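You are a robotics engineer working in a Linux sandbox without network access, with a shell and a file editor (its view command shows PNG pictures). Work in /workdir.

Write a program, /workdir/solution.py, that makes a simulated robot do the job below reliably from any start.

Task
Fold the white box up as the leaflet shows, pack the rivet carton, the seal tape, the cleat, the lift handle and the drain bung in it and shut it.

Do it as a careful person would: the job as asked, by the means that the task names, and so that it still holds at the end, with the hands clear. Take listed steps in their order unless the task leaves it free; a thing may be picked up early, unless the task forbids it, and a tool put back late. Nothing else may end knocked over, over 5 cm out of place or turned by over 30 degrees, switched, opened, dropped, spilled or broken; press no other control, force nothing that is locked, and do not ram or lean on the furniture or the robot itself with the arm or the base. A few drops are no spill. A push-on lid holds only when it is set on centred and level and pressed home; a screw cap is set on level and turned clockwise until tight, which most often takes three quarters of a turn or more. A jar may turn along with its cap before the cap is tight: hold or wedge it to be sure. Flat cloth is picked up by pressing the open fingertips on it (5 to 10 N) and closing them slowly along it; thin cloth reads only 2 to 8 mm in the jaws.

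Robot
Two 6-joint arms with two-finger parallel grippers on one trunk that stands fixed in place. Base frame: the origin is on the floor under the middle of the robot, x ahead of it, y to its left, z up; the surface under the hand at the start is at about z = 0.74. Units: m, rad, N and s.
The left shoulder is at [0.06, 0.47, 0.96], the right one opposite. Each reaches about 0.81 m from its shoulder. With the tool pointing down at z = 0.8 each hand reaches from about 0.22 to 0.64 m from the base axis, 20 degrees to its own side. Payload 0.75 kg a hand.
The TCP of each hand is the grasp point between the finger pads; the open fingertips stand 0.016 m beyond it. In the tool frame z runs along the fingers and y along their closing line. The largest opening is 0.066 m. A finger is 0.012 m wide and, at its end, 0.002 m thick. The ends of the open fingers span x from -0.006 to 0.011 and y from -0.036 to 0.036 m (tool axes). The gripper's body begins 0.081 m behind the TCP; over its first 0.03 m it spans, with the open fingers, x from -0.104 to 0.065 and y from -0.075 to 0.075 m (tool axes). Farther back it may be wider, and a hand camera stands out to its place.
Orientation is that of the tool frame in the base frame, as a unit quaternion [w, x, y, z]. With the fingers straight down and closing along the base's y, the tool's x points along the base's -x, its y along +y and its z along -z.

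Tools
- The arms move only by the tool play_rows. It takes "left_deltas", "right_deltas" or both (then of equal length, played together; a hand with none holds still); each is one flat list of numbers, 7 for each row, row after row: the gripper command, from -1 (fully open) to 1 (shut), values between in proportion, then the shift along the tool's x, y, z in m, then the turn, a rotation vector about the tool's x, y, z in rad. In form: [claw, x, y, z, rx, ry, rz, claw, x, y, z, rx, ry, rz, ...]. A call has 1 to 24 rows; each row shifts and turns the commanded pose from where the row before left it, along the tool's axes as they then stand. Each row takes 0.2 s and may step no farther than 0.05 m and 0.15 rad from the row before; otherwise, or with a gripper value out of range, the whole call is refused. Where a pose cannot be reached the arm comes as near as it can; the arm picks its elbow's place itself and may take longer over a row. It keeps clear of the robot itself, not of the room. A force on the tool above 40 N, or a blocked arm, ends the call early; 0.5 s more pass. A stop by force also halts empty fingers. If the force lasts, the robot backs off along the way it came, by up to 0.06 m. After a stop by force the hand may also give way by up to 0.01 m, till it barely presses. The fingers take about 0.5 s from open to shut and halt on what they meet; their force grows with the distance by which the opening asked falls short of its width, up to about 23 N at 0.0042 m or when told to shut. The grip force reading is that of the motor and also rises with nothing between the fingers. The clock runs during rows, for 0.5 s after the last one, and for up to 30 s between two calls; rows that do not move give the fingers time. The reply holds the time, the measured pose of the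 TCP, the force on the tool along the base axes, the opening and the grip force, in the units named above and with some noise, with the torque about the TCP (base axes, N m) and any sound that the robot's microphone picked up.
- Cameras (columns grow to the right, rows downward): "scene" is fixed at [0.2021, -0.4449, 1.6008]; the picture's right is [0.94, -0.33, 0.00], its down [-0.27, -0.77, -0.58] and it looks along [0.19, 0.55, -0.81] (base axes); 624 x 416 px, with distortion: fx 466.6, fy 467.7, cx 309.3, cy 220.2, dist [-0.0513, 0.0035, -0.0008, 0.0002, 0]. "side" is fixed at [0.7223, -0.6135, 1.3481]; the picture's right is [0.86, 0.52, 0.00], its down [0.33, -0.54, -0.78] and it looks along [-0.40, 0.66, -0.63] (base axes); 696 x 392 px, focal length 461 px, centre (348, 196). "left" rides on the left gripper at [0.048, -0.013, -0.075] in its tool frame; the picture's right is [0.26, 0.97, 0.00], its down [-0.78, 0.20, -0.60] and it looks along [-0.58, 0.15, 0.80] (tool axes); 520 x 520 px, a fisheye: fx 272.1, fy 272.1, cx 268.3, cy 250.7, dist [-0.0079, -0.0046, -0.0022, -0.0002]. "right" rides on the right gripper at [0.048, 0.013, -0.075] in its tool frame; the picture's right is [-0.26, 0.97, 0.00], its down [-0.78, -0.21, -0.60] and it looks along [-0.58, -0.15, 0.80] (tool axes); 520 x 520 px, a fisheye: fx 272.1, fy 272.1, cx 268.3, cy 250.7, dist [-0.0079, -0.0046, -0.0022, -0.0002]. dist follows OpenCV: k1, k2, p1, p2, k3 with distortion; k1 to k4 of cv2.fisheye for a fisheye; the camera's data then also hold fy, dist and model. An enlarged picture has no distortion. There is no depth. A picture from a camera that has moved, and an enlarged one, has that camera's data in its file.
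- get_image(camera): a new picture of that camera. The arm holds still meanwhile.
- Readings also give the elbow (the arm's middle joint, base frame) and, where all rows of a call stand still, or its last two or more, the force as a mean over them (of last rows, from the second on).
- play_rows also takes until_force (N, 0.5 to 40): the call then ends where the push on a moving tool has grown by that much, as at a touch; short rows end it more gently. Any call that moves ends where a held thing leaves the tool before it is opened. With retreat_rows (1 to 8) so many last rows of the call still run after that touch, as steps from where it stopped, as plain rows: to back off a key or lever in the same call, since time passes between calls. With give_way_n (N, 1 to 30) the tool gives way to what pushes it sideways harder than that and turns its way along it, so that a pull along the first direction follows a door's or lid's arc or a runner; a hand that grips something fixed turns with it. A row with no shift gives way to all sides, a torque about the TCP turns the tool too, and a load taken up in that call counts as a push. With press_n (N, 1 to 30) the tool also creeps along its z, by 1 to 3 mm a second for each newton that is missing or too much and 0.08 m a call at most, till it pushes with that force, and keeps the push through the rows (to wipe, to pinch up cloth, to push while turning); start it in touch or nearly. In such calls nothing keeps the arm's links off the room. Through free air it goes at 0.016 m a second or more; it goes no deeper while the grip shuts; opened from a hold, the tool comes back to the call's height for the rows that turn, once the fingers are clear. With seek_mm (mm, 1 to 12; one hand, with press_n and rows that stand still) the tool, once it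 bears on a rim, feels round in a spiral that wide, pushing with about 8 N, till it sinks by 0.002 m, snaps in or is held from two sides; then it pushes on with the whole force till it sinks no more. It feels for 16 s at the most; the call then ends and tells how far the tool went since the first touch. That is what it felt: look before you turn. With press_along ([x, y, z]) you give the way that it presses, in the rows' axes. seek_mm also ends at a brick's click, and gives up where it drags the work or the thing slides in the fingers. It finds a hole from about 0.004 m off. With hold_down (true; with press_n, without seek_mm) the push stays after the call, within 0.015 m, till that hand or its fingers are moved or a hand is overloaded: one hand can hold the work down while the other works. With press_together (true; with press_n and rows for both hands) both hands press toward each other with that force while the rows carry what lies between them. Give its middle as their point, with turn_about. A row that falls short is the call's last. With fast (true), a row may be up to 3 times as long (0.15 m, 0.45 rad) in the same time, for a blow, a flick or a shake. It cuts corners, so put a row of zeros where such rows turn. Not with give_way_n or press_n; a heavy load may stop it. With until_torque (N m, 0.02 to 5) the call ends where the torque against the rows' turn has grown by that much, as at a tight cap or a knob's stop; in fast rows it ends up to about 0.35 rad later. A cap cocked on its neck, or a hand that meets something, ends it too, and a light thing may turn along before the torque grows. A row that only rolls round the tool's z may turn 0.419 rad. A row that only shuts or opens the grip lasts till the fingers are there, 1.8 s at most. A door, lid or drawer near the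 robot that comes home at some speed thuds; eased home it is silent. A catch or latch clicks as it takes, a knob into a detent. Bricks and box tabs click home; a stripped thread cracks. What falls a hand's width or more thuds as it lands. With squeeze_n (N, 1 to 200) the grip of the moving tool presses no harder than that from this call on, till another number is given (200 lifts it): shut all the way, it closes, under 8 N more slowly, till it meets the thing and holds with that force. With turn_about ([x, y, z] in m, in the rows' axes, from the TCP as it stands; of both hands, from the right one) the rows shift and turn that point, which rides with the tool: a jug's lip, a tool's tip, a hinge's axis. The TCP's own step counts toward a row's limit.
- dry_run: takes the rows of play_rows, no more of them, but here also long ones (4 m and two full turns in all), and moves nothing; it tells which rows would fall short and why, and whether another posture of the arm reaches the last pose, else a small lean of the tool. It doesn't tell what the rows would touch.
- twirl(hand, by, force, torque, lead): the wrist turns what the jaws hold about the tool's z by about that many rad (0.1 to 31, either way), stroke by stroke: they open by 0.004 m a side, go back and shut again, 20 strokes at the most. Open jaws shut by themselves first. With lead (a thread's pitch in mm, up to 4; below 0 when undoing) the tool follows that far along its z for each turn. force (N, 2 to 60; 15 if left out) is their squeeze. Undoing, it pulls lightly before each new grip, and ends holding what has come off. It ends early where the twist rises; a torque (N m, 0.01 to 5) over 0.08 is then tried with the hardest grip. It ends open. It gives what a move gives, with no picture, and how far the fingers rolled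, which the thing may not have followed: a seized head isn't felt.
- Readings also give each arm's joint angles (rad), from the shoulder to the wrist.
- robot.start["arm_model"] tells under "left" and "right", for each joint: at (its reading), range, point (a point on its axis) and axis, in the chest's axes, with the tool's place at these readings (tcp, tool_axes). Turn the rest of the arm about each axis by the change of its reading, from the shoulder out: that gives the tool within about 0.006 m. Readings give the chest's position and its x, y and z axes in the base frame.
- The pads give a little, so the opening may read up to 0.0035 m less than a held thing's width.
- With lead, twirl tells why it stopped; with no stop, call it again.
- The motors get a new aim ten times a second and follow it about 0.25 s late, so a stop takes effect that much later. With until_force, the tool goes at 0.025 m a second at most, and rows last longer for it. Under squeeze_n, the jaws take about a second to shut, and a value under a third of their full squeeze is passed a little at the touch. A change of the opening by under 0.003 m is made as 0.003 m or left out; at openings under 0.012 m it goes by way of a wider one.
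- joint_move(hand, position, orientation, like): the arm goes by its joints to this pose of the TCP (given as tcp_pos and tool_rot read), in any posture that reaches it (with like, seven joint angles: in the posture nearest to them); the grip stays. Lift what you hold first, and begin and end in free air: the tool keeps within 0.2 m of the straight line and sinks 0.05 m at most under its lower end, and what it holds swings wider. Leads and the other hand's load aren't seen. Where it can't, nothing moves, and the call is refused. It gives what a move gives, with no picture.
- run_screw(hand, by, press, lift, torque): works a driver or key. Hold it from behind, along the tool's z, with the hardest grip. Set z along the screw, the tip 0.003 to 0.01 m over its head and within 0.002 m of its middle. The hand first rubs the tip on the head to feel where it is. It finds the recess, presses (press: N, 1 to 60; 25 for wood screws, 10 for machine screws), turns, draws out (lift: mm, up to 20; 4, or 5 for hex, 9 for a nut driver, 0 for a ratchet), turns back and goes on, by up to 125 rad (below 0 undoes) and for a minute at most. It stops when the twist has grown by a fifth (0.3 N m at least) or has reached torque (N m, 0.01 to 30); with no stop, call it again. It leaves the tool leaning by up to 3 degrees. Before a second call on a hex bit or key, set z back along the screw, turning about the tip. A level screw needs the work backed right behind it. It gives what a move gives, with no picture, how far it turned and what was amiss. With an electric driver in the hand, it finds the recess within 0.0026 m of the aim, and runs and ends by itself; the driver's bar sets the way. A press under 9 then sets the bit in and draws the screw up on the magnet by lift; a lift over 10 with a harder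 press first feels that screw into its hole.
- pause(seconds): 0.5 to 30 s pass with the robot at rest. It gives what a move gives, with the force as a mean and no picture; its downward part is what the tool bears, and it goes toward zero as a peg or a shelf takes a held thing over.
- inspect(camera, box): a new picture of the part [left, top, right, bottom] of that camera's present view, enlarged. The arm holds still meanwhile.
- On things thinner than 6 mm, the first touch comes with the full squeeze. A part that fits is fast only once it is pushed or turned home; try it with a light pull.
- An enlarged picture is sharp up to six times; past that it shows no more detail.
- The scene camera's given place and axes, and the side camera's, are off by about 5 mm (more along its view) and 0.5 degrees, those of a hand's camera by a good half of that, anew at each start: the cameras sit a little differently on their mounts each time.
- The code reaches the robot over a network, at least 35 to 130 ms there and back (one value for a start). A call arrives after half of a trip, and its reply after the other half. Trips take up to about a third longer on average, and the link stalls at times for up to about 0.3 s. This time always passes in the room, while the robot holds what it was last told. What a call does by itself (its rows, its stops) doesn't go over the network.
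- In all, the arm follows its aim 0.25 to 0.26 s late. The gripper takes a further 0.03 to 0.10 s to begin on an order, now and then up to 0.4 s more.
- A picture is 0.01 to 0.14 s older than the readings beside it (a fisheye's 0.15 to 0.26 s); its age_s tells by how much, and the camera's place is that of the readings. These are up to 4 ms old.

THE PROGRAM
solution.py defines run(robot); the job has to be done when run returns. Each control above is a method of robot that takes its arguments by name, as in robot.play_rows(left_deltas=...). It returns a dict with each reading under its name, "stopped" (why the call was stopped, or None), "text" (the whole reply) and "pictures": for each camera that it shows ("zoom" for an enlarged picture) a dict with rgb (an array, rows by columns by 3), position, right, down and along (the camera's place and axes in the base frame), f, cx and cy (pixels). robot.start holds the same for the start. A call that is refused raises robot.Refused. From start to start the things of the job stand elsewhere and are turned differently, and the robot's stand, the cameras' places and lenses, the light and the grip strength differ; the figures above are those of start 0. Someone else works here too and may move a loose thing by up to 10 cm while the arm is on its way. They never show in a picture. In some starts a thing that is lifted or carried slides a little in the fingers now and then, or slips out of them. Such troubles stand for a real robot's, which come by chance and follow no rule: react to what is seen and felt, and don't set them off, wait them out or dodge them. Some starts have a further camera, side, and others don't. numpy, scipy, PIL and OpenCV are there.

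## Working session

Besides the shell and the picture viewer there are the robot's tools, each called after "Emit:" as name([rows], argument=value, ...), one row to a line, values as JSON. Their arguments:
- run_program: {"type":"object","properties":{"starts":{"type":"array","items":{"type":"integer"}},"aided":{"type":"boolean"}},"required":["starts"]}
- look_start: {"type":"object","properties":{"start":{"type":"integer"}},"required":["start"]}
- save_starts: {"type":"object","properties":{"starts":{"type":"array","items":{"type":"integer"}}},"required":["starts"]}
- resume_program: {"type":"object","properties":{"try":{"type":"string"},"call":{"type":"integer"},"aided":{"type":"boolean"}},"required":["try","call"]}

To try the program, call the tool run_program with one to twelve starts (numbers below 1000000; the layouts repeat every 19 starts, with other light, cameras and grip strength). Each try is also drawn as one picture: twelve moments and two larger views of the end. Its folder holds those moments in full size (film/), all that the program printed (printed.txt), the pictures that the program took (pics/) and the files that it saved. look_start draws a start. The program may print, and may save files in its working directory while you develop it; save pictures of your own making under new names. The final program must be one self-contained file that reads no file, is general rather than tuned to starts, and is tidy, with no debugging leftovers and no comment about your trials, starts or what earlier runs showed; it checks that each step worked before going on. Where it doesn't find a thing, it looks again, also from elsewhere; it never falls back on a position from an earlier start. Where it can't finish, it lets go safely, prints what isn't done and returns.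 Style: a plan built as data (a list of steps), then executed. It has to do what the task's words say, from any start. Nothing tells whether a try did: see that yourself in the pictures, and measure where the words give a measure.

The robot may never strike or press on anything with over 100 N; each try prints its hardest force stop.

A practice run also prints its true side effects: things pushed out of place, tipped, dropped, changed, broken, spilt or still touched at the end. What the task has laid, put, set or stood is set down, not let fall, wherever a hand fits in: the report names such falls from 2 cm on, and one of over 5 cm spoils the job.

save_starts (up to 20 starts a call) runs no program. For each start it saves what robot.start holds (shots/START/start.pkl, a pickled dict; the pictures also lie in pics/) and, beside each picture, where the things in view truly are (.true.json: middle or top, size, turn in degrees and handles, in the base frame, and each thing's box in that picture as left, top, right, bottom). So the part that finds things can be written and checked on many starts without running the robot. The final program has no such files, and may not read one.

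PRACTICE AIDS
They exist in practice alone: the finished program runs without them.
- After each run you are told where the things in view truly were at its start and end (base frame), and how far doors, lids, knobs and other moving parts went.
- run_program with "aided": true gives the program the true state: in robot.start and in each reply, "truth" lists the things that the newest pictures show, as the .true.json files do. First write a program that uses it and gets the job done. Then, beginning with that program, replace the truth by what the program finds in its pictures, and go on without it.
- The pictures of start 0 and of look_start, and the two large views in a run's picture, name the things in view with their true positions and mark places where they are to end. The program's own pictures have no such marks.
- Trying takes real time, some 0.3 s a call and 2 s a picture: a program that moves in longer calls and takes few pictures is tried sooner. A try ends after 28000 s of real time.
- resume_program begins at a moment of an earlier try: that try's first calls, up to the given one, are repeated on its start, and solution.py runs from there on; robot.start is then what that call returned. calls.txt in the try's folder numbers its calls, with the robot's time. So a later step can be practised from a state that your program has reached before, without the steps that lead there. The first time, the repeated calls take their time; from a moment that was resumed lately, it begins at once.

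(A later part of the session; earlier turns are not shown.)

```bash
cd /workdir && sed -n 1,620p solution.py
```

```text
import contextlib
import functools
import itertools
import re

import numpy as np
import cv2
from scipy.spatial.transform import Rotation as Rot
from scipy.optimize import least_squares
from scipy.spatial.distance import cdist
from scipy import ndimage

HANDS = ("left", "right")
SIDE = {"left": 1.0, "right": -1.0}
OTHER = {"left": "right", "right": "left"}


def first(pair):
    return pair[0]


def unit(v):
    v = np.asarray(v, float)
    return v / np.linalg.norm(v)


def rotm(v):
    return cv2.Rodrigues(np.asarray(v, float))[0]


def rotv(m):
    return Rot.from_matrix(m).as_rotvec()


def rx(a):
    c, s = np.cos(a), np.sin(a)
    return np.array([[1, 0, 0], [0, c, -s], [0, s, c]])


def ry(a):
    c, s = np.cos(a), np.sin(a)
    return np.array([[c, 0, s], [0, 1, 0], [-s, 0, c]])


def rz(a):
    c, s = np.cos(a), np.sin(a)
    return np.array([[c, -s, 0], [s, c, 0], [0, 0, 1]])


def pose(p, r):
    t = np.eye(4)
    t[:3, :3], t[:3, 3] = r, p
    return t


def inv(t):
    return pose(-t[:3, :3].T @ t[:3, 3], t[:3, :3].T)


def read_pose(reply, hand):
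    w, x, y, z = reply[hand + "_tool_rot"]
    return pose(reply[hand + "_tcp_pos"], Rot.from_quat([x, y, z, w]).as_matrix())


DOWN = np.diag([-1.0, 1.0, -1.0])
UPPER, FORE, HAND = np.array([0.05955, 0.0, 0.3]), 0.3, 0.1998
LIMITS = np.array([[-3.05, 3.05], [-1.81, 1.22], [0.035, 2.95], [-3.05, 3.05], [-1.83, 2.199], [-3.05, 3.05]])


def shoulder(hand):
    return np.array([0.06, 0.47 * SIDE[hand], 0.96])


def chain(hand, q):
    """Tool pose, and a point on each joint's axis with that axis."""
    s = -SIDE[hand]
    r1 = rz(s * q[0])
    r2 = r1 @ ry(q[1])
    r3 = r2 @ ry(q[2])
    r4 = r3 @ rz(s * q[3])
    r5 = r4 @ ry(q[4])
    p0 = shoulder(hand)
    elbow = p0 + r2 @ UPPER
    wrist = elbow + FORE * r3[:, 2]
    points = np.array([p0, p0, elbow, wrist, wrist, wrist])
    axes = np.array([[0, 0, s], r1[:, 1], r1[:, 1], s * r3[:, 2], r4[:, 1], s * r5[:, 2]])
    return pose(wrist + HAND * r5[:, 2], r5 @ rz(s * q[5])), points, axes


def fk(hand, q):
    return chain(hand, q)[0]


def jacobian(hand, q):
    t, points, axes = chain(hand, q)
    return np.vstack([np.cross(axes, t[:3, 3] - points).T, axes.T])


def ik(hand, t):
    """Joint angles (elbow up, wrist bent forward) for a tool pose; stretched out when it is too far."""
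    s = -SIDE[hand]
    w = t[:3, 3] - HAND * t[:3, 2] - shoulder(hand)
    head, d, a = np.arctan2(w[1], w[0]), np.linalg.norm(w), np.linalg.norm(UPPER)
    d = min(d, a + FORE - 1e-4)
    skew = np.arctan2(UPPER[0], UPPER[2])
    q2 = np.arctan2(np.hypot(w[0], w[1]), w[2]) - np.arccos((a * a + d * d - FORE ** 2) / (2 * a * d)) - skew
    q3 = np.pi - np.arccos((a * a + FORE ** 2 - d * d) / (2 * a * FORE)) + skew
    m = (rz(head) @ ry(q2 + q3)).T @ t[:3, :3]
    return np.array([s * head, q2, q3, s * np.arctan2(m[1, 2], m[0, 2]), np.arccos(np.clip(m[2, 2], -1, 1)),
                     s * np.arctan2(m[2, 1], -m[2, 0])])


class Camera:
    """A picture with its lens and its place."""

    def __init__(self, pic):
        self.rgb = np.asarray(pic["rgb"])
        self.f = np.array([pic["f"], pic.get("fy", pic["f"])], float)
        self.c = np.array([pic["cx"], pic["cy"]], float)
        self.model, self.dist = pic.get("model"), pic.get("dist")
        u, _, vt = np.linalg.svd(np.column_stack([pic["right"], pic["down"], pic["along"]]))
        self.t = pose(pic["position"], u @ vt)

    def lens(self, p):
        """Pixels of points given in the camera's axes."""
        if self.model == "fisheye":
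            r = np.maximum(np.hypot(p[..., 0], p[..., 1]), 1e-9)
            th, k = np.arctan2(r, p[..., 2]), self.dist
            t2 = np.minimum(th, 1.6) ** 2
            xy = p[..., :2] * (th * (1 + t2 * (k[0] + t2 * (k[1] + t2 * (k[2] + t2 * k[3])))) / r)[..., None]
        else:
            xy = p[..., :2] / np.maximum(p[..., 2:], 1e-4)
            if self.dist is not None:
                k1, k2, p1, p2, k3 = self.dist
                x, y = np.clip(xy[..., 0], -1.5, 1.5), np.clip(xy[..., 1], -1.5, 1.5)
                r2 = x * x + y * y
                g = 1 + r2 * (k1 + r2 * (k2 + r2 * k3))
                xy = np.stack([x * g + 2 * p1 * x * y + p2 * (r2 + 2 * x * x),
                               y * g + p1 * (r2 + 2 * y * y) + 2 * p2 * x * y], -1)
        return xy * self.f + self.c - 0.5

    def project(self, p):
        return self.lens((np.asarray(p, float) - self.t[:3, 3]) @ self.t[:3, :3])

    def rays(self, px):
        xy = (np.asarray(px, float).reshape(-1, 2) + 0.5 - self.c) / self.f
        if self.model == "fisheye":
            rd, k = np.maximum(np.hypot(*xy.T), 1e-9), self.dist
            th = rd.copy()
            for _ in range(8):
                t2 = th * th
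                th = rd / (1 + t2 * (k[0] + t2 * (k[1] + t2 * (k[2] + t2 * k[3]))))
            d = np.column_stack([xy * (np.sin(th) / rd)[:, None], np.cos(th)])
        else:
            if self.dist is not None:
                xy = cv2.undistortPoints(xy[:, None], np.eye(3), np.asarray(self.dist, float))[:, 0]
            d = np.column_stack([xy, np.ones(len(xy))])
        return (d / np.linalg.norm(d, axis=1)[:, None]) @ self.t[:3, :3].T


def sample(img, px, border=0.0):
    px = np.clip(np.asarray(px, np.float32), -50, 5000)
    flat = px.reshape(-1, px.shape[-2], 2)
    out = cv2.remap(img, flat[..., 0], flat[..., 1], cv2.INTER_LINEAR, borderValue=border)
    return out.reshape(px.shape[:-1] + img.shape[2:])


def find_steps(img, u, n, reach, hidden=None):
    """Where the picture darkens most along the normals n from the pixels u: offset and depth."""
    s = np.arange(-reach - 1.5, reach + 1.6, 0.5)
    px = u[:, None] + n[:, None] * s[None, :, None]
    profile = sample(img, px)
    fall = profile[:, :-4] - profile[:, 4:]
    if hidden is not None:
        fall = fall * (sample(hidden, px, 1.0)[:, 2:-2] < 0.01)
    s = s[2:-2]
    k = 1 + np.argmax((fall * (1 - 0.4 * (s / (reach + 1)) ** 2))[:, 1:-1], axis=1)
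    i = np.arange(len(k))
    a, b, c = fall[i, k - 1], fall[i, k], fall[i, k + 1]
    depth = np.where((b >= a) & (b >= c), b, 0)
    return s[k] + 0.25 * np.clip((a - c) / np.minimum(a - 2 * b + c, -1e-6), -2, 2), depth


# ---------------------------------------------------------------- the box and how it is seen
TABLE, BOARD = 0.74, 0.003
UP = np.array([0.0, 0.0, 1.0])


def box_panels():
    """Each panel: parent, a point of its crease, the way out from it, outline (mm), cut edges."""
    def both(half):
        return half + [(-u, v) for u, v in half[::-1]]

    tabs = [(99.2, -132.5), (95.8, -179.7), (73.5, -179.7), (71.5, -182.7), (40.5, -182.7), (38.5, -179.7)]
    out = {
        "base": (None, (0, 0), (1, 0), both([(101.5, -76.5), (101.5, 76.5)]), []),
        "front": ("base", (0, -76.5), (0, -1), both([(103, -76.5), (103, -125.6)]), [0, 2]),
        "top": ("front", (0, -125.6), (0, -1), both([(99.2, -125.6), (99.2, -132.5)]), [0, 2]),
        "inner": ("top", (0, -132.5), (0, -1), both(tabs), range(11)),
        "back": ("base", (0, 76.5), (0, 1), both([(101.8, 76.5), (101.8, 125.6)]), [0, 2]),
        "lid": ("back", (0, 125.6), (0, 1), both([(96.5, 125.6), (96.5, 268.5)]), []),
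        "flap": ("lid", (0, 268.5), (0, 1), both([(92.7, 268.5), (81, 310)]), [0, 1, 2]),
    }
    for s, name in ((-1, "near"), (1, "far")):
        def at(points):
            return [(s * u, v) for u, v in points]
        out[name] = ("base", (s * 101.5, 0), (s, 0), at([(101.5, -74), (151, -74), (151, 74), (101.5, 74)]), [1])
        out[name + " front ear"] = (name, (s * 127, -73), (0, -1), at(
            [(105.2, -73), (105.2, -133.5), (139, -133.5), (149.2, -113.5), (149.2, -73)]), range(4))
        out[name + " back ear"] = (name, (s * 127, 73), (0, 1), at(
            [(105, 73), (105, 129.6), (139, 129.6), (149.2, 109.6), (149.2, 73)]), range(4))
        out[name + " wing"] = ("lid", (s * 96.5, 197), (s, 0), at(
            [(96.5, 132), (104.5, 133.5), (113.5, 138.5), (122, 148.5), (130, 160), (138.5, 177), (138.5, 246.5),
             (96.5, 263)]), range(7))
    return out


PANELS = box_panels()
NAMES = list(PANELS)
INDEX = {name: k for k, name in enumerate(NAMES)}
OUTLINES = [np.array(PANELS[name][3], float) / 1000 for name in NAMES]


def cut_edges(step=0.004):
    """Points along the cut edges of the flat blank: panel, place, outward normal."""
    rows = []
    slots = [np.array([(37.7, -72.7), (37.7, -68), (74.5, -68), (74.5, -72.7)]) * [s, 1] / 1000 for s in (-1, 1)]
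    shapes = [(k, OUTLINES[k], PANELS[name][4], 1) for k, name in enumerate(NAMES)]
    for k, poly, cuts, out in shapes + [(0, slot, [1, 3], -1) for slot in slots]:
        nxt = np.roll(poly, -1, 0)
        turn = out * np.sign(np.sum(poly[:, 0] * nxt[:, 1] - poly[:, 1] * nxt[:, 0]))
        for e in cuts:
            d = nxt[e] - poly[e]
            count = int(np.linalg.norm(d) / step)
            rows += [[k, *(poly[e] + d * (j + 0.5) / count), 0, *(turn * unit([d[1], -d[0]])), 0] for j in range(count)]
    rows = np.array(rows)
    return rows[:, 0].astype(int), rows[:, 1:4], rows[:, 4:7]


def carried_by():
    """[i, k] tells whether the crease of panel k moves panel i."""
    m = np.eye(len(NAMES), dtype=bool)
    for k, name in enumerate(NAMES[1:], 1):
        m[k] |= m[INDEX[PANELS[name][0]]]
    return m


EDGE_PANEL, EDGE_AT, EDGE_OUT = cut_edges()
CARRIED = carried_by()


def in_polygon(p, poly):
    a, b = poly[None], np.roll(poly, -1, 0)[None]
    x, y = p[:, :1], p[:, 1:2]
    span = b[..., 1] - a[..., 1]
    cross = a[..., 0] + (y - a[..., 1]) * (b[..., 0] - a[..., 0]) / np.where(span == 0, 1e-12, span)
    return (((a[..., 1] > y) != (b[..., 1] > y)) & (x < cross)).sum(1) % 2 == 1


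class Box:
    """The place of the box's floor (under its middle) and the angle of every crease."""

    def __init__(self, x, y, yaw):
        self.t = pose([x, y, TABLE], rz(yaw))
        self.angles, self.locked = np.zeros(len(NAMES)), {}

    def copy(self, angles=()):
        other = Box(0, 0, 0)
        other.t, other.angles, other.locked = self.t.copy(), self.angles.copy(), self.locked
        for name in angles:
            other[name] = angles[name]
        return other

    def put(self, x, y, yaw):
        other = self.copy()
        other.t = Box(x, y, yaw).t
        return other

    def lock(self):
        """From now on the tray is rigid."""
        self.locked = {name: 90 for name in NAMES if name.endswith(("front", "far", "ear"))} | {"top": 87, "inner": 93}
        self.angles = self.copy(self.locked).angles

    @property
    def lid_angles(self):
        return [self[name] for name in ("back", "lid", "flap")]

    @property
    def yaw(self):
        return np.arctan2(self.t[1, 0], self.t[0, 0])

    def __getitem__(self, name):
        return np.degrees(self.angles[INDEX[name]])

    def __setitem__(self, name, degrees):
        self.angles[INDEX[name]] = np.radians(degrees)

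    def frames(self):
        """For each panel: its transform from the flat blank, a point of its crease, the crease's axis."""
        ts, points, axes = [self.t @ pose(UP * BOARD / 2, np.eye(3))], [self.t[:3, 3]], [UP]
        for k, name in enumerate(NAMES[1:], 1):
            parent, at, out = PANELS[name][:3]
            p, a, t = np.array([*at, 0]) / 1000, np.array([out[1], -out[0], 0.0]), ts[INDEX[parent]]
            r = rotm(a * self.angles[k])
            ts.append(t @ pose(p - r @ p, r))
            points.append(t[:3, :3] @ p + t[:3, 3])
            axes.append(t[:3, :3] @ a)
        return np.array(ts), np.array(points), np.array(axes)

    def seen_edges(self, eye, pick=slice(None)):
        """Points on the cut edges, their outward normals, the normals of their panels and whether the eye sees them."""
        ts, panel = self.frames()[0], EDGE_PANEL[pick]
        r = ts[panel, :3, :3]
        p, free = np.einsum("nij,nj->ni", r, EDGE_AT[pick]) + ts[panel, :3, 3], np.ones(len(panel), bool)
        for k, t in enumerate(ts):
            a, e = (p - t[:3, 3]) @ t[:3, :3], (eye - t[:3, 3]) @ t[:3, :3]
            i = np.flatnonzero((a[:, 2] * e[2] < 0) & (panel != k) & free)
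            if len(i):
                hit = a[i] + (e - a[i]) * (a[i, 2] / (a[i, 2] - e[2]))[:, None]
                free[i[in_polygon(hit, OUTLINES[k])]] = False
        return p, np.einsum("nij,nj->ni", r, EDGE_OUT[pick]), r[:, :, 2], free


class View(Camera):
    """A picture made ready for finding the rims of white board."""

    def __init__(self, pic, name, q=None):
        super().__init__(pic)
        self.name, self.q, self.given = name, q, self.t.copy()
        rgb = cv2.GaussianBlur(self.rgb.astype(np.float32), (0, 0), 0.8)
        self.white = np.percentile(rgb[..., 0], 95)
        self.blue = rgb[..., 2] / self.white
        smooth = cv2.GaussianBlur(rgb, (0, 0), 1.2)
        self.pale = (smooth[..., 2] + 1) / (smooth[..., 0] + 1)
        self.dark = smooth[..., 0] < 0.45 * self.white
        bulk = cv2.morphologyEx((self.dark & (self.pale > 0.7)).astype(np.uint8), cv2.MORPH_OPEN, np.ones((7, 7)))
        self.hidden = cv2.dilate(bulk, np.ones((9, 9))).astype(np.float32)

    def to_rim(self):
        """For each of twelve directions: how far each pixel is from a step that way from white to brown."""
        gx, gy = (cv2.Sobel(-self.pale, cv2.CV_32F, k, 1 - k) for k in (1, 0))
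        steps = (cv2.Canny(np.int16(gx * 1000), np.int16(gy * 1000), 110, 220, L2gradient=True) > 0) & (self.hidden == 0)
        way = np.arctan2(gy, gx)
        return np.array([cv2.distanceTransform(np.uint8(~(steps & (np.cos(way - k * np.pi / 6) > 0.9))), cv2.DIST_L2, 3)
                         for k in range(12)])

    def to_line(self):
        """How far each pixel is from a thin dark line."""
        dip = cv2.morphologyEx(self.blue, cv2.MORPH_BLACKHAT, np.ones((11, 11)))
        return cv2.distanceTransform(np.uint8((dip < 0.07) | (self.hidden > 0)), cv2.DIST_L2, 3)

    def bare(self):
        """How deep each pixel lies in the bare, brown table."""
        brown = self.pale < 0.72 * np.percentile(self.pale[~self.dark], 95)
        return cv2.distanceTransform(np.uint8(brown & (self.hidden == 0)), cv2.DIST_L2, 3)

    def pixels(self, p, length):
        """How many pixels a length spans at these points."""
        return 1.5 + length * self.f[0] / np.linalg.norm(p - self.t[:3, 3], axis=-1)

    def stray(self, p, slack):
        """How clearly (0 to 1) the table shows where these points of board should be."""
        return np.clip(sample(self.bare, self.project(p), 0.0) / self.pixels(p, slack) - 0.5, 0, 1)

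    def support(self, p, n, slack):
        """How well (0 to 1) rim points with pixel normals n lie on such steps, when they may be off by slack (m)."""
        u = np.round(self.project(p)).astype(int)
        inside = np.clip(u, 0, np.array(self.pale.shape[::-1]) - 1)
        way = np.round(np.arctan2(n[:, 1], n[:, 0]) * 6 / np.pi).astype(int) % 12
        return np.maximum(1 - self.to_rim[way, inside[..., 1], inside[..., 0]] / self.pixels(p, slack), 0) * (u == inside).all(-1)

    def rims(self, box, pick=slice(None)):
        """The rims of the faces turned to the camera: points, pixels, outward pixel normals, whether in sight."""
        p, out, face, free = box.seen_edges(self.t[:3, 3], pick)
        slant = self.facing(p, face)
        p = p + face * (np.sign(slant) * BOARD / 2)[:, None]
        u = self.project(p)
        t = self.project(p + 1e-4 * np.cross(face, out)) - u
        n = np.column_stack([t[:, 1], -t[:, 0]]) / np.maximum(np.linalg.norm(t, axis=1), 1e-9)[:, None]
        n *= np.sign(((self.project(p + 1e-4 * out) - u) * n).sum(1))[:, None]
        return p, u, n, free & (np.abs(slant) > 0.1)

    def facing(self, p, normal):
        """The cosines between normals and the way to the camera; zero where the picture does not show the point."""
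        ray = self.t[:3, 3] - p
        shown = (ray @ self.t[:3, 2] < -0.02) & (sample(self.hidden, self.project(p), 1.0) < 0.01)
        return shown * (ray * normal).sum(1) / np.linalg.norm(ray, axis=1)

    def evidence(self, box, pick):
        """How much speaks for these edges: steps from white to brown at the rims, dark lines where a cut faces the camera."""
        p, out, _, free = box.seen_edges(self.t[:3, 3], pick)
        rim, _, n, shown = self.rims(box, pick)
        steps = shown * self.support(rim, n, 0.003) - 1.5 * self.stray(p, 0.004)
        lines = np.maximum(1 - sample(self.to_line, self.project(p)) / self.pixels(p, 0.002), 0) - 0.3
        return steps[(out[:, 2] > -0.7) | (p[:, 2] > TABLE + 0.012)].sum() + lines[free & (self.facing(p, out) > 0.4)].sum()


def nudged(t, x):
    return pose(t[:3, 3] + x[:3], rotm(x[3:]) @ t[:3, :3])


def difference(a, b):
    return np.r_[a[:3, 3] - b[:3, 3], rotv(a[:3, :3] @ b[:3, :3].T)]


def refine(box, views, reaches, place, creases, slack):
    """Fit the box's place, its creases and the cameras to the rims seen; the last three are how far each may be off."""
    n = 6 + len(NAMES)
    sigma = np.maximum(np.r_[place, creases, np.tile(slack, len(views))], 1e-7)
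    x, before, cams = np.zeros(len(sigma)), box.copy(), [v.t.copy() for v in views]
    for reach in reaches:
        _, points, axes = box.frames()
        found = []
        for j, v in enumerate(views):
            p, u, nrm, free = v.rims(box)
            v.sought, v.matched = free, np.zeros(len(p), bool)
            if not free.any():
                continue
            i = np.flatnonzero(free)
            off, depth = find_steps(v.blue, u[i], nrm[i], reach, v.hidden)
            i, off = i[depth > 0.06], off[depth > 0.06]
            v.matched[i] = np.abs(off) < 1.3
            p, u, nrm = p[i], u[i], nrm[i]
            g = np.column_stack([((v.project(p + 1e-5 * e) - u) * nrm).sum(1) / 1e-5 for e in np.eye(3)])
            jac = np.zeros((len(i), len(x)))
            jac[:, :3], jac[:, 3:6] = g, np.cross(p - box.t[:3, 3], g)
            jac[:, 6:n] = (np.cross(axes[None], p[:, None] - points[None]) * g[:, None]).sum(2) * CARRIED[EDGE_PANEL[i]]
            jac[:, n + 6 * j:n + 6 * j + 6] = -np.hstack([g, np.cross(p - v.t[:3, 3], g)])
            found.append((jac * sigma, off, np.hypot(0.7, 0.0007 * np.linalg.norm(g, axis=1))))
        if not found:
            return np.zeros((len(x), len(x)))
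        jac, off, noise = (np.concatenate(a) for a in zip(*found))
        dx = np.zeros(len(x))
        for scale in (0.7, 0.4, 0.25, 0.25):
            w = noise ** -2.0 / (1 + ((off - jac @ dx) / (scale * reach + 0.3)) ** 2) ** 2
            info = jac.T * w @ jac
            dx = np.linalg.solve(info + np.eye(len(x)), jac.T * w @ off - x / sigma)
        x += dx * sigma
        box.t, box.angles = nudged(before.t, x[:6]), before.angles + x[6:n]
        for j, v in enumerate(views):
            v.t = nudged(cams[j], x[n + 6 * j:n + 6 * j + 6])
    return info / np.outer(sigma, sigma)


def seek_place(box, views, shift, turn, pick=slice(None)):
    """Move the box on the table, by up to shift and turn, to where its rims are best seen."""
    cell = max(shift / 14, 0.003)
    offsets = table_grid((0, 0), round(shift / cell) * cell, cell, 0).reshape(-1, 1, 3)
    rims, centre, best = [v.rims(box, pick) for v in views], box.t[:3, 3], (-1, None)
    for a in np.linspace(-turn, turn, 1 + 2 * int(turn * 0.15 / cell + 0.5)):
        score = sum(v.support((p[free][::2] - centre) @ rz(a).T + centre + offsets, n[free][::2], 1.5 * cell).sum(1)
                    for v, (p, _, n, free) in zip(views, rims))
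        score = (score + 1) * (1 - 0.1 * (offsets[:, 0] ** 2).sum(1) / shift ** 2 - 0.1 * (a / turn) ** 2)
        best = max(best, (score.max(), np.r_[offsets[score.argmax(), 0], 0, 0, a]), key=first)
    box.t = nudged(box.t, best[1])


def seek_crease(box, views, name, low, high):
    """Set a crease to the angle at which the rims that it carries are best seen."""
    pick, prior = np.flatnonzero(CARRIED[EDGE_PANEL, INDEX[name]]), box[name]

    def score(angle):
        return sum(v.evidence(box.copy({name: angle}), pick) for v in views) - 4 * min(abs(angle - prior) / 30, 1)

    box[name] = max(np.arange(low, high + 1, 2.0), key=score)


def seek_lid(box, views):
    """Set the back wall and the lid together; the lid's folded edges count too, where they border on bare table."""
    pick, corners = np.flatnonzero(CARRIED[EDGE_PANEL, INDEX["back"]]), OUTLINES[INDEX["lid"]]
    ring = np.linspace(corners, np.roll(corners, -1, 0), 20).reshape(-1, 2)
    rings = [np.c_[ring + k * (ring - corners.mean(0)), np.zeros(len(ring))] for k in (0, 0.26)]

    def tried(angles):
        return box.copy({"back": angles[0], "lid": np.clip(angles[1] - angles[0], 0, 94)})

    def score(angles):
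        t = tried(angles).frames()[0][INDEX["lid"]]
        rim, beyond = (p @ t[:3, :3].T + t[:3, 3] for p in rings)
        seen = sum(v.evidence(tried(angles), pick) + np.sum(v.stray(beyond, 0.002) - 3 * v.stray(rim, 0.004)) for v in views)
        return seen - min(abs(angles[1] - box["back"] - box["lid"]), 15)

    most = box["back"] + box["lid"] + 30  # it may have sprung open, but it never shuts by itself
    best = max(((back, back + lid) for back in range(24, 89, 8) for lid in range(0, 97, 4) if back + lid < most), key=score)
    box.angles = tried(max(best + np.array(list(itertools.product((-4, 0, 4), (-2, 0, 2)))), key=score)).angles


def table_grid(centre, half, cell, z):
    s = np.arange(-half, half + cell / 2, cell)
    x, y = np.meshgrid(centre[0] + s, centre[1] + s)
    return np.stack([x, y, np.full_like(x, z)], -1)


def find_blank(views, centre, half, yaws, cell=0.005):
    """The place at which the flat blank best explains the pale patch on the table, and how well."""
    grid = table_grid(centre, half + 0.35, cell, TABLE + BOARD)
    votes = 0
    for v in views:
        px = v.project(grid)
        ahead = (grid - v.t[:3, 3]) @ v.t[:3, 2] > 0.03
        lit = (sample((~v.dark).astype(np.float32), px) > 0.99) & ahead
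        if lit.sum() > 200:
            pale = sample(v.pale, px)
            wood, board = np.percentile(pale[lit], [8, 92])
            votes = votes + lit * np.clip((pale - (wood + board) / 2) / 0.06, -1, 1)
    votes = np.clip(votes + np.zeros(grid.shape[:2]), -1, 1).astype(np.float32)
    k, best = int(round(0.35 / cell)), (-1, None)
    for yaw in yaws:
        mask = np.zeros((2 * k + 1, 2 * k + 1), np.uint8)
        for poly in OUTLINES:
            cv2.fillPoly(mask, [np.round((poly @ rz(yaw)[:2, :2].T / cell + k) * 16).astype(np.int32)], 1, shift=4)
        disc = cv2.getStructuringElement(cv2.MORPH_ELLIPSE, (9, 9))
        wide, core = cv2.dilate(mask, disc).astype(np.float32), cv2.erode(mask, disc).astype(np.float32)
        shape = 2 * mask - wide - 0.8 * core
        _, score, _, (i, j) = cv2.minMaxLoc(cv2.matchTemplate(votes, shape / np.abs(shape).sum(), cv2.TM_CCORR))
        if score > best[0]:
            best = score, Box(*grid[j + k, i + k, :2], yaw)
    return best


def sight_blank(view, box):
    """Where a camera stands relative to the flat blank, and how sharply that is known; None if it is not seen well."""
    _, rough = find_blank([view], box.t[:2, 3], 0.05, box.yaw + np.radians(np.arange(-8, 9, 2)))
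    still = np.zeros(len(NAMES))
    info = refine(rough, [view], (14, 10, 8, 6, 4, 3, 2, 2), np.zeros(6), still, [0.02] * 3 + [0.06] * 3)[-6:, -6:]
    if view.matched.sum() < 130 or view.matched.sum() < 0.6 * view.sought.sum():
        return None
    cov = np.linalg.inv(info + np.eye(6)) + np.diag([0.0003] * 3 + [0.0012] * 3) ** 2
    return inv(rough.t) @ view.t, np.linalg.cholesky(np.linalg.inv(cov)).T


def finger_outline():
    """Points and tangents along the outline of the open fingers as the hand's camera sees them (tool frame)."""
    a, da = np.array([7.67, 36.0, 15.46]), np.array([0.213, 0.402, -1])
    b, db = np.array([-1.75, 33.0, 15.56]), np.array([-0.351, 0.095, -1])
    end = np.array([9.42, 0, -0.1])
    rows = [(a + t * da, da) for t in range(2, 30, 2)] + [(b + t * db, -db) for t in range(2, 60, 3)]
    rows = np.array(rows + [(b + t * end, unit(end)) for t in np.linspace(0.2, 0.8, 6)])
    return np.vstack([rows[:, 0], rows[:, 0] * [1, -1, 1]]) / 1000, np.vstack([rows[:, 1], rows[:, 1] * [-1, 1, -1]])


def find_mount(views, nominal):
    """The camera's place on the hand, from the outline of the open fingers in its pictures."""
    cam, (p, along) = views[0], finger_outline()
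    img = cv2.GaussianBlur(np.log(np.mean([v.rgb.mean(2) for v in views], 0).astype(np.float32) + 20), (0, 0), 0.8)

    def pixels(x, points):
        t = nudged(nominal, x)
        return cam.lens((points - t[:3, 3]) @ t[:3, :3])

    def outline(x):
        u = pixels(x, p)
        t = pixels(x, p + 1e-4 * along) - u
        return u, np.column_stack([-t[:, 1], t[:, 0]]) / np.linalg.norm(t, axis=1)[:, None]

    def contrast(x):
        u, n = outline(x)
        return (sample(img, u - 3 * n) - sample(img, u + 3 * n)).sum()

    steps = np.arange(-0.009, 0.0091, 0.001)
    x = max((np.r_[nominal[:3, :3] @ [a, b, c], 0, 0, 0] for a in steps for b in steps for c in (-0.003, 0, 0.003)),
            key=contrast)
    sigma = np.array([0.0025] * 3 + [0.0045] * 3)
    for reach in (6, 4, 3, 2, 2):
        u, n = outline(x)
        off, depth = find_steps(img, u, n, reach)
        w = (depth > 0.1) / (1 + (4 * off / reach) ** 2) / 0.3 ** 2
        jac = np.column_stack([((pixels(x + 1e-5 * e, p) - u) * n).sum(1) / 1e-5 for e in np.eye(6)])
        x = x + np.linalg.solve(jac.T * w @ jac + np.diag(sigma ** -2), jac.T * w @ off - x / sigma ** 2)
    return nudged(nominal, x)


class Calibration:
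    """How the arms and the cameras truly stand, from sightings of the flat blank."""
    ARM = np.array([0.006] * 3 + [0.04] * 3 + [0.005] * 3 + [0.006] * 3 + [0.0004] * 3 + [0.003] * 3)
    FIXED = np.array([0.006] * 3 + [0.008] * 3)

    def __init__(self, start):
        self.mount = {h: inv(read_pose(start, h)) @ Camera(start["pictures"][h]).t for h in HANDS}
        self.x = {name: np.zeros(18 if name in HANDS else 6) for name in start["pictures"]}
        self.fingers = {h: np.eye(4) for h in HANDS}
        self.sightings, self.places = [], []

    def footing(self, hand):
        x, pivot = self.x[hand], np.array([0.3, 0.15 * SIDE[hand], 0.85])
        r = rotm(x[9:12])
        return pose(x[6:9] + pivot - r @ pivot, r)

    def tool(self, hand, q):
        return self.footing(hand) @ fk(hand, q + self.x[hand][:6]) @ self.fingers[hand]

    def joints(self, hand, tool):
        return ik(hand, inv(self.footing(hand)) @ tool @ inv(self.fingers[hand])) - self.x[hand][:6]

    def camera(self, name, q, given):
        if name in HANDS:
            x = self.x[name]
            return self.footing(name) @ fk(name, q + x[:6]) @ pose(x[12:15], rotm(x[15:])) @ self.mount[name]
        return nudged(given, self.x[name])

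    def add(self, views, box):
        """Take in pictures of the flat blank lying near box; returns its place and the cameras that saw it."""
        used = []
        for v in views:
            v.t = self.camera(v.name, v.q, v.given)
            seen = sight_blank(v, box)
            if seen:
                self.sightings.append((v.name, v.q, v.given, len(self.places), *seen))
                used.append(v.name)
        if not used:
            return box, used
        self.places.append([*box.t[:2, 3], box.yaw])
        sigma = np.concatenate([self.ARM if name in HANDS else self.FIXED for name in self.x])
        cuts = np.cumsum([len(x) for x in self.x.values()])

        def misfit(y):
            *parts, places = np.split(y, cuts)
```

```bash
cd /workdir && grep -n "rays" solution.py dev/*.py | head -20; cat dev/parts.txt; wc -l dev/{base,vision,body,things,rig,moves,packing,job,tail,devtools,all}.py
```

```text
solution.py:145:    def rays(self, px):
dev/base.py:145:    def rays(self, px):
base vision body things rig moves packing job
   181 dev/base.py
   465 dev/vision.py
   133 dev/body.py
   133 dev/things.py
   239 dev/rig.py
   255 dev/moves.py
    67 dev/packing.py
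   676 dev/job.py
    31 dev/tail.py
   116 dev/devtools.py
    17 dev/all.py
  2313 total
```

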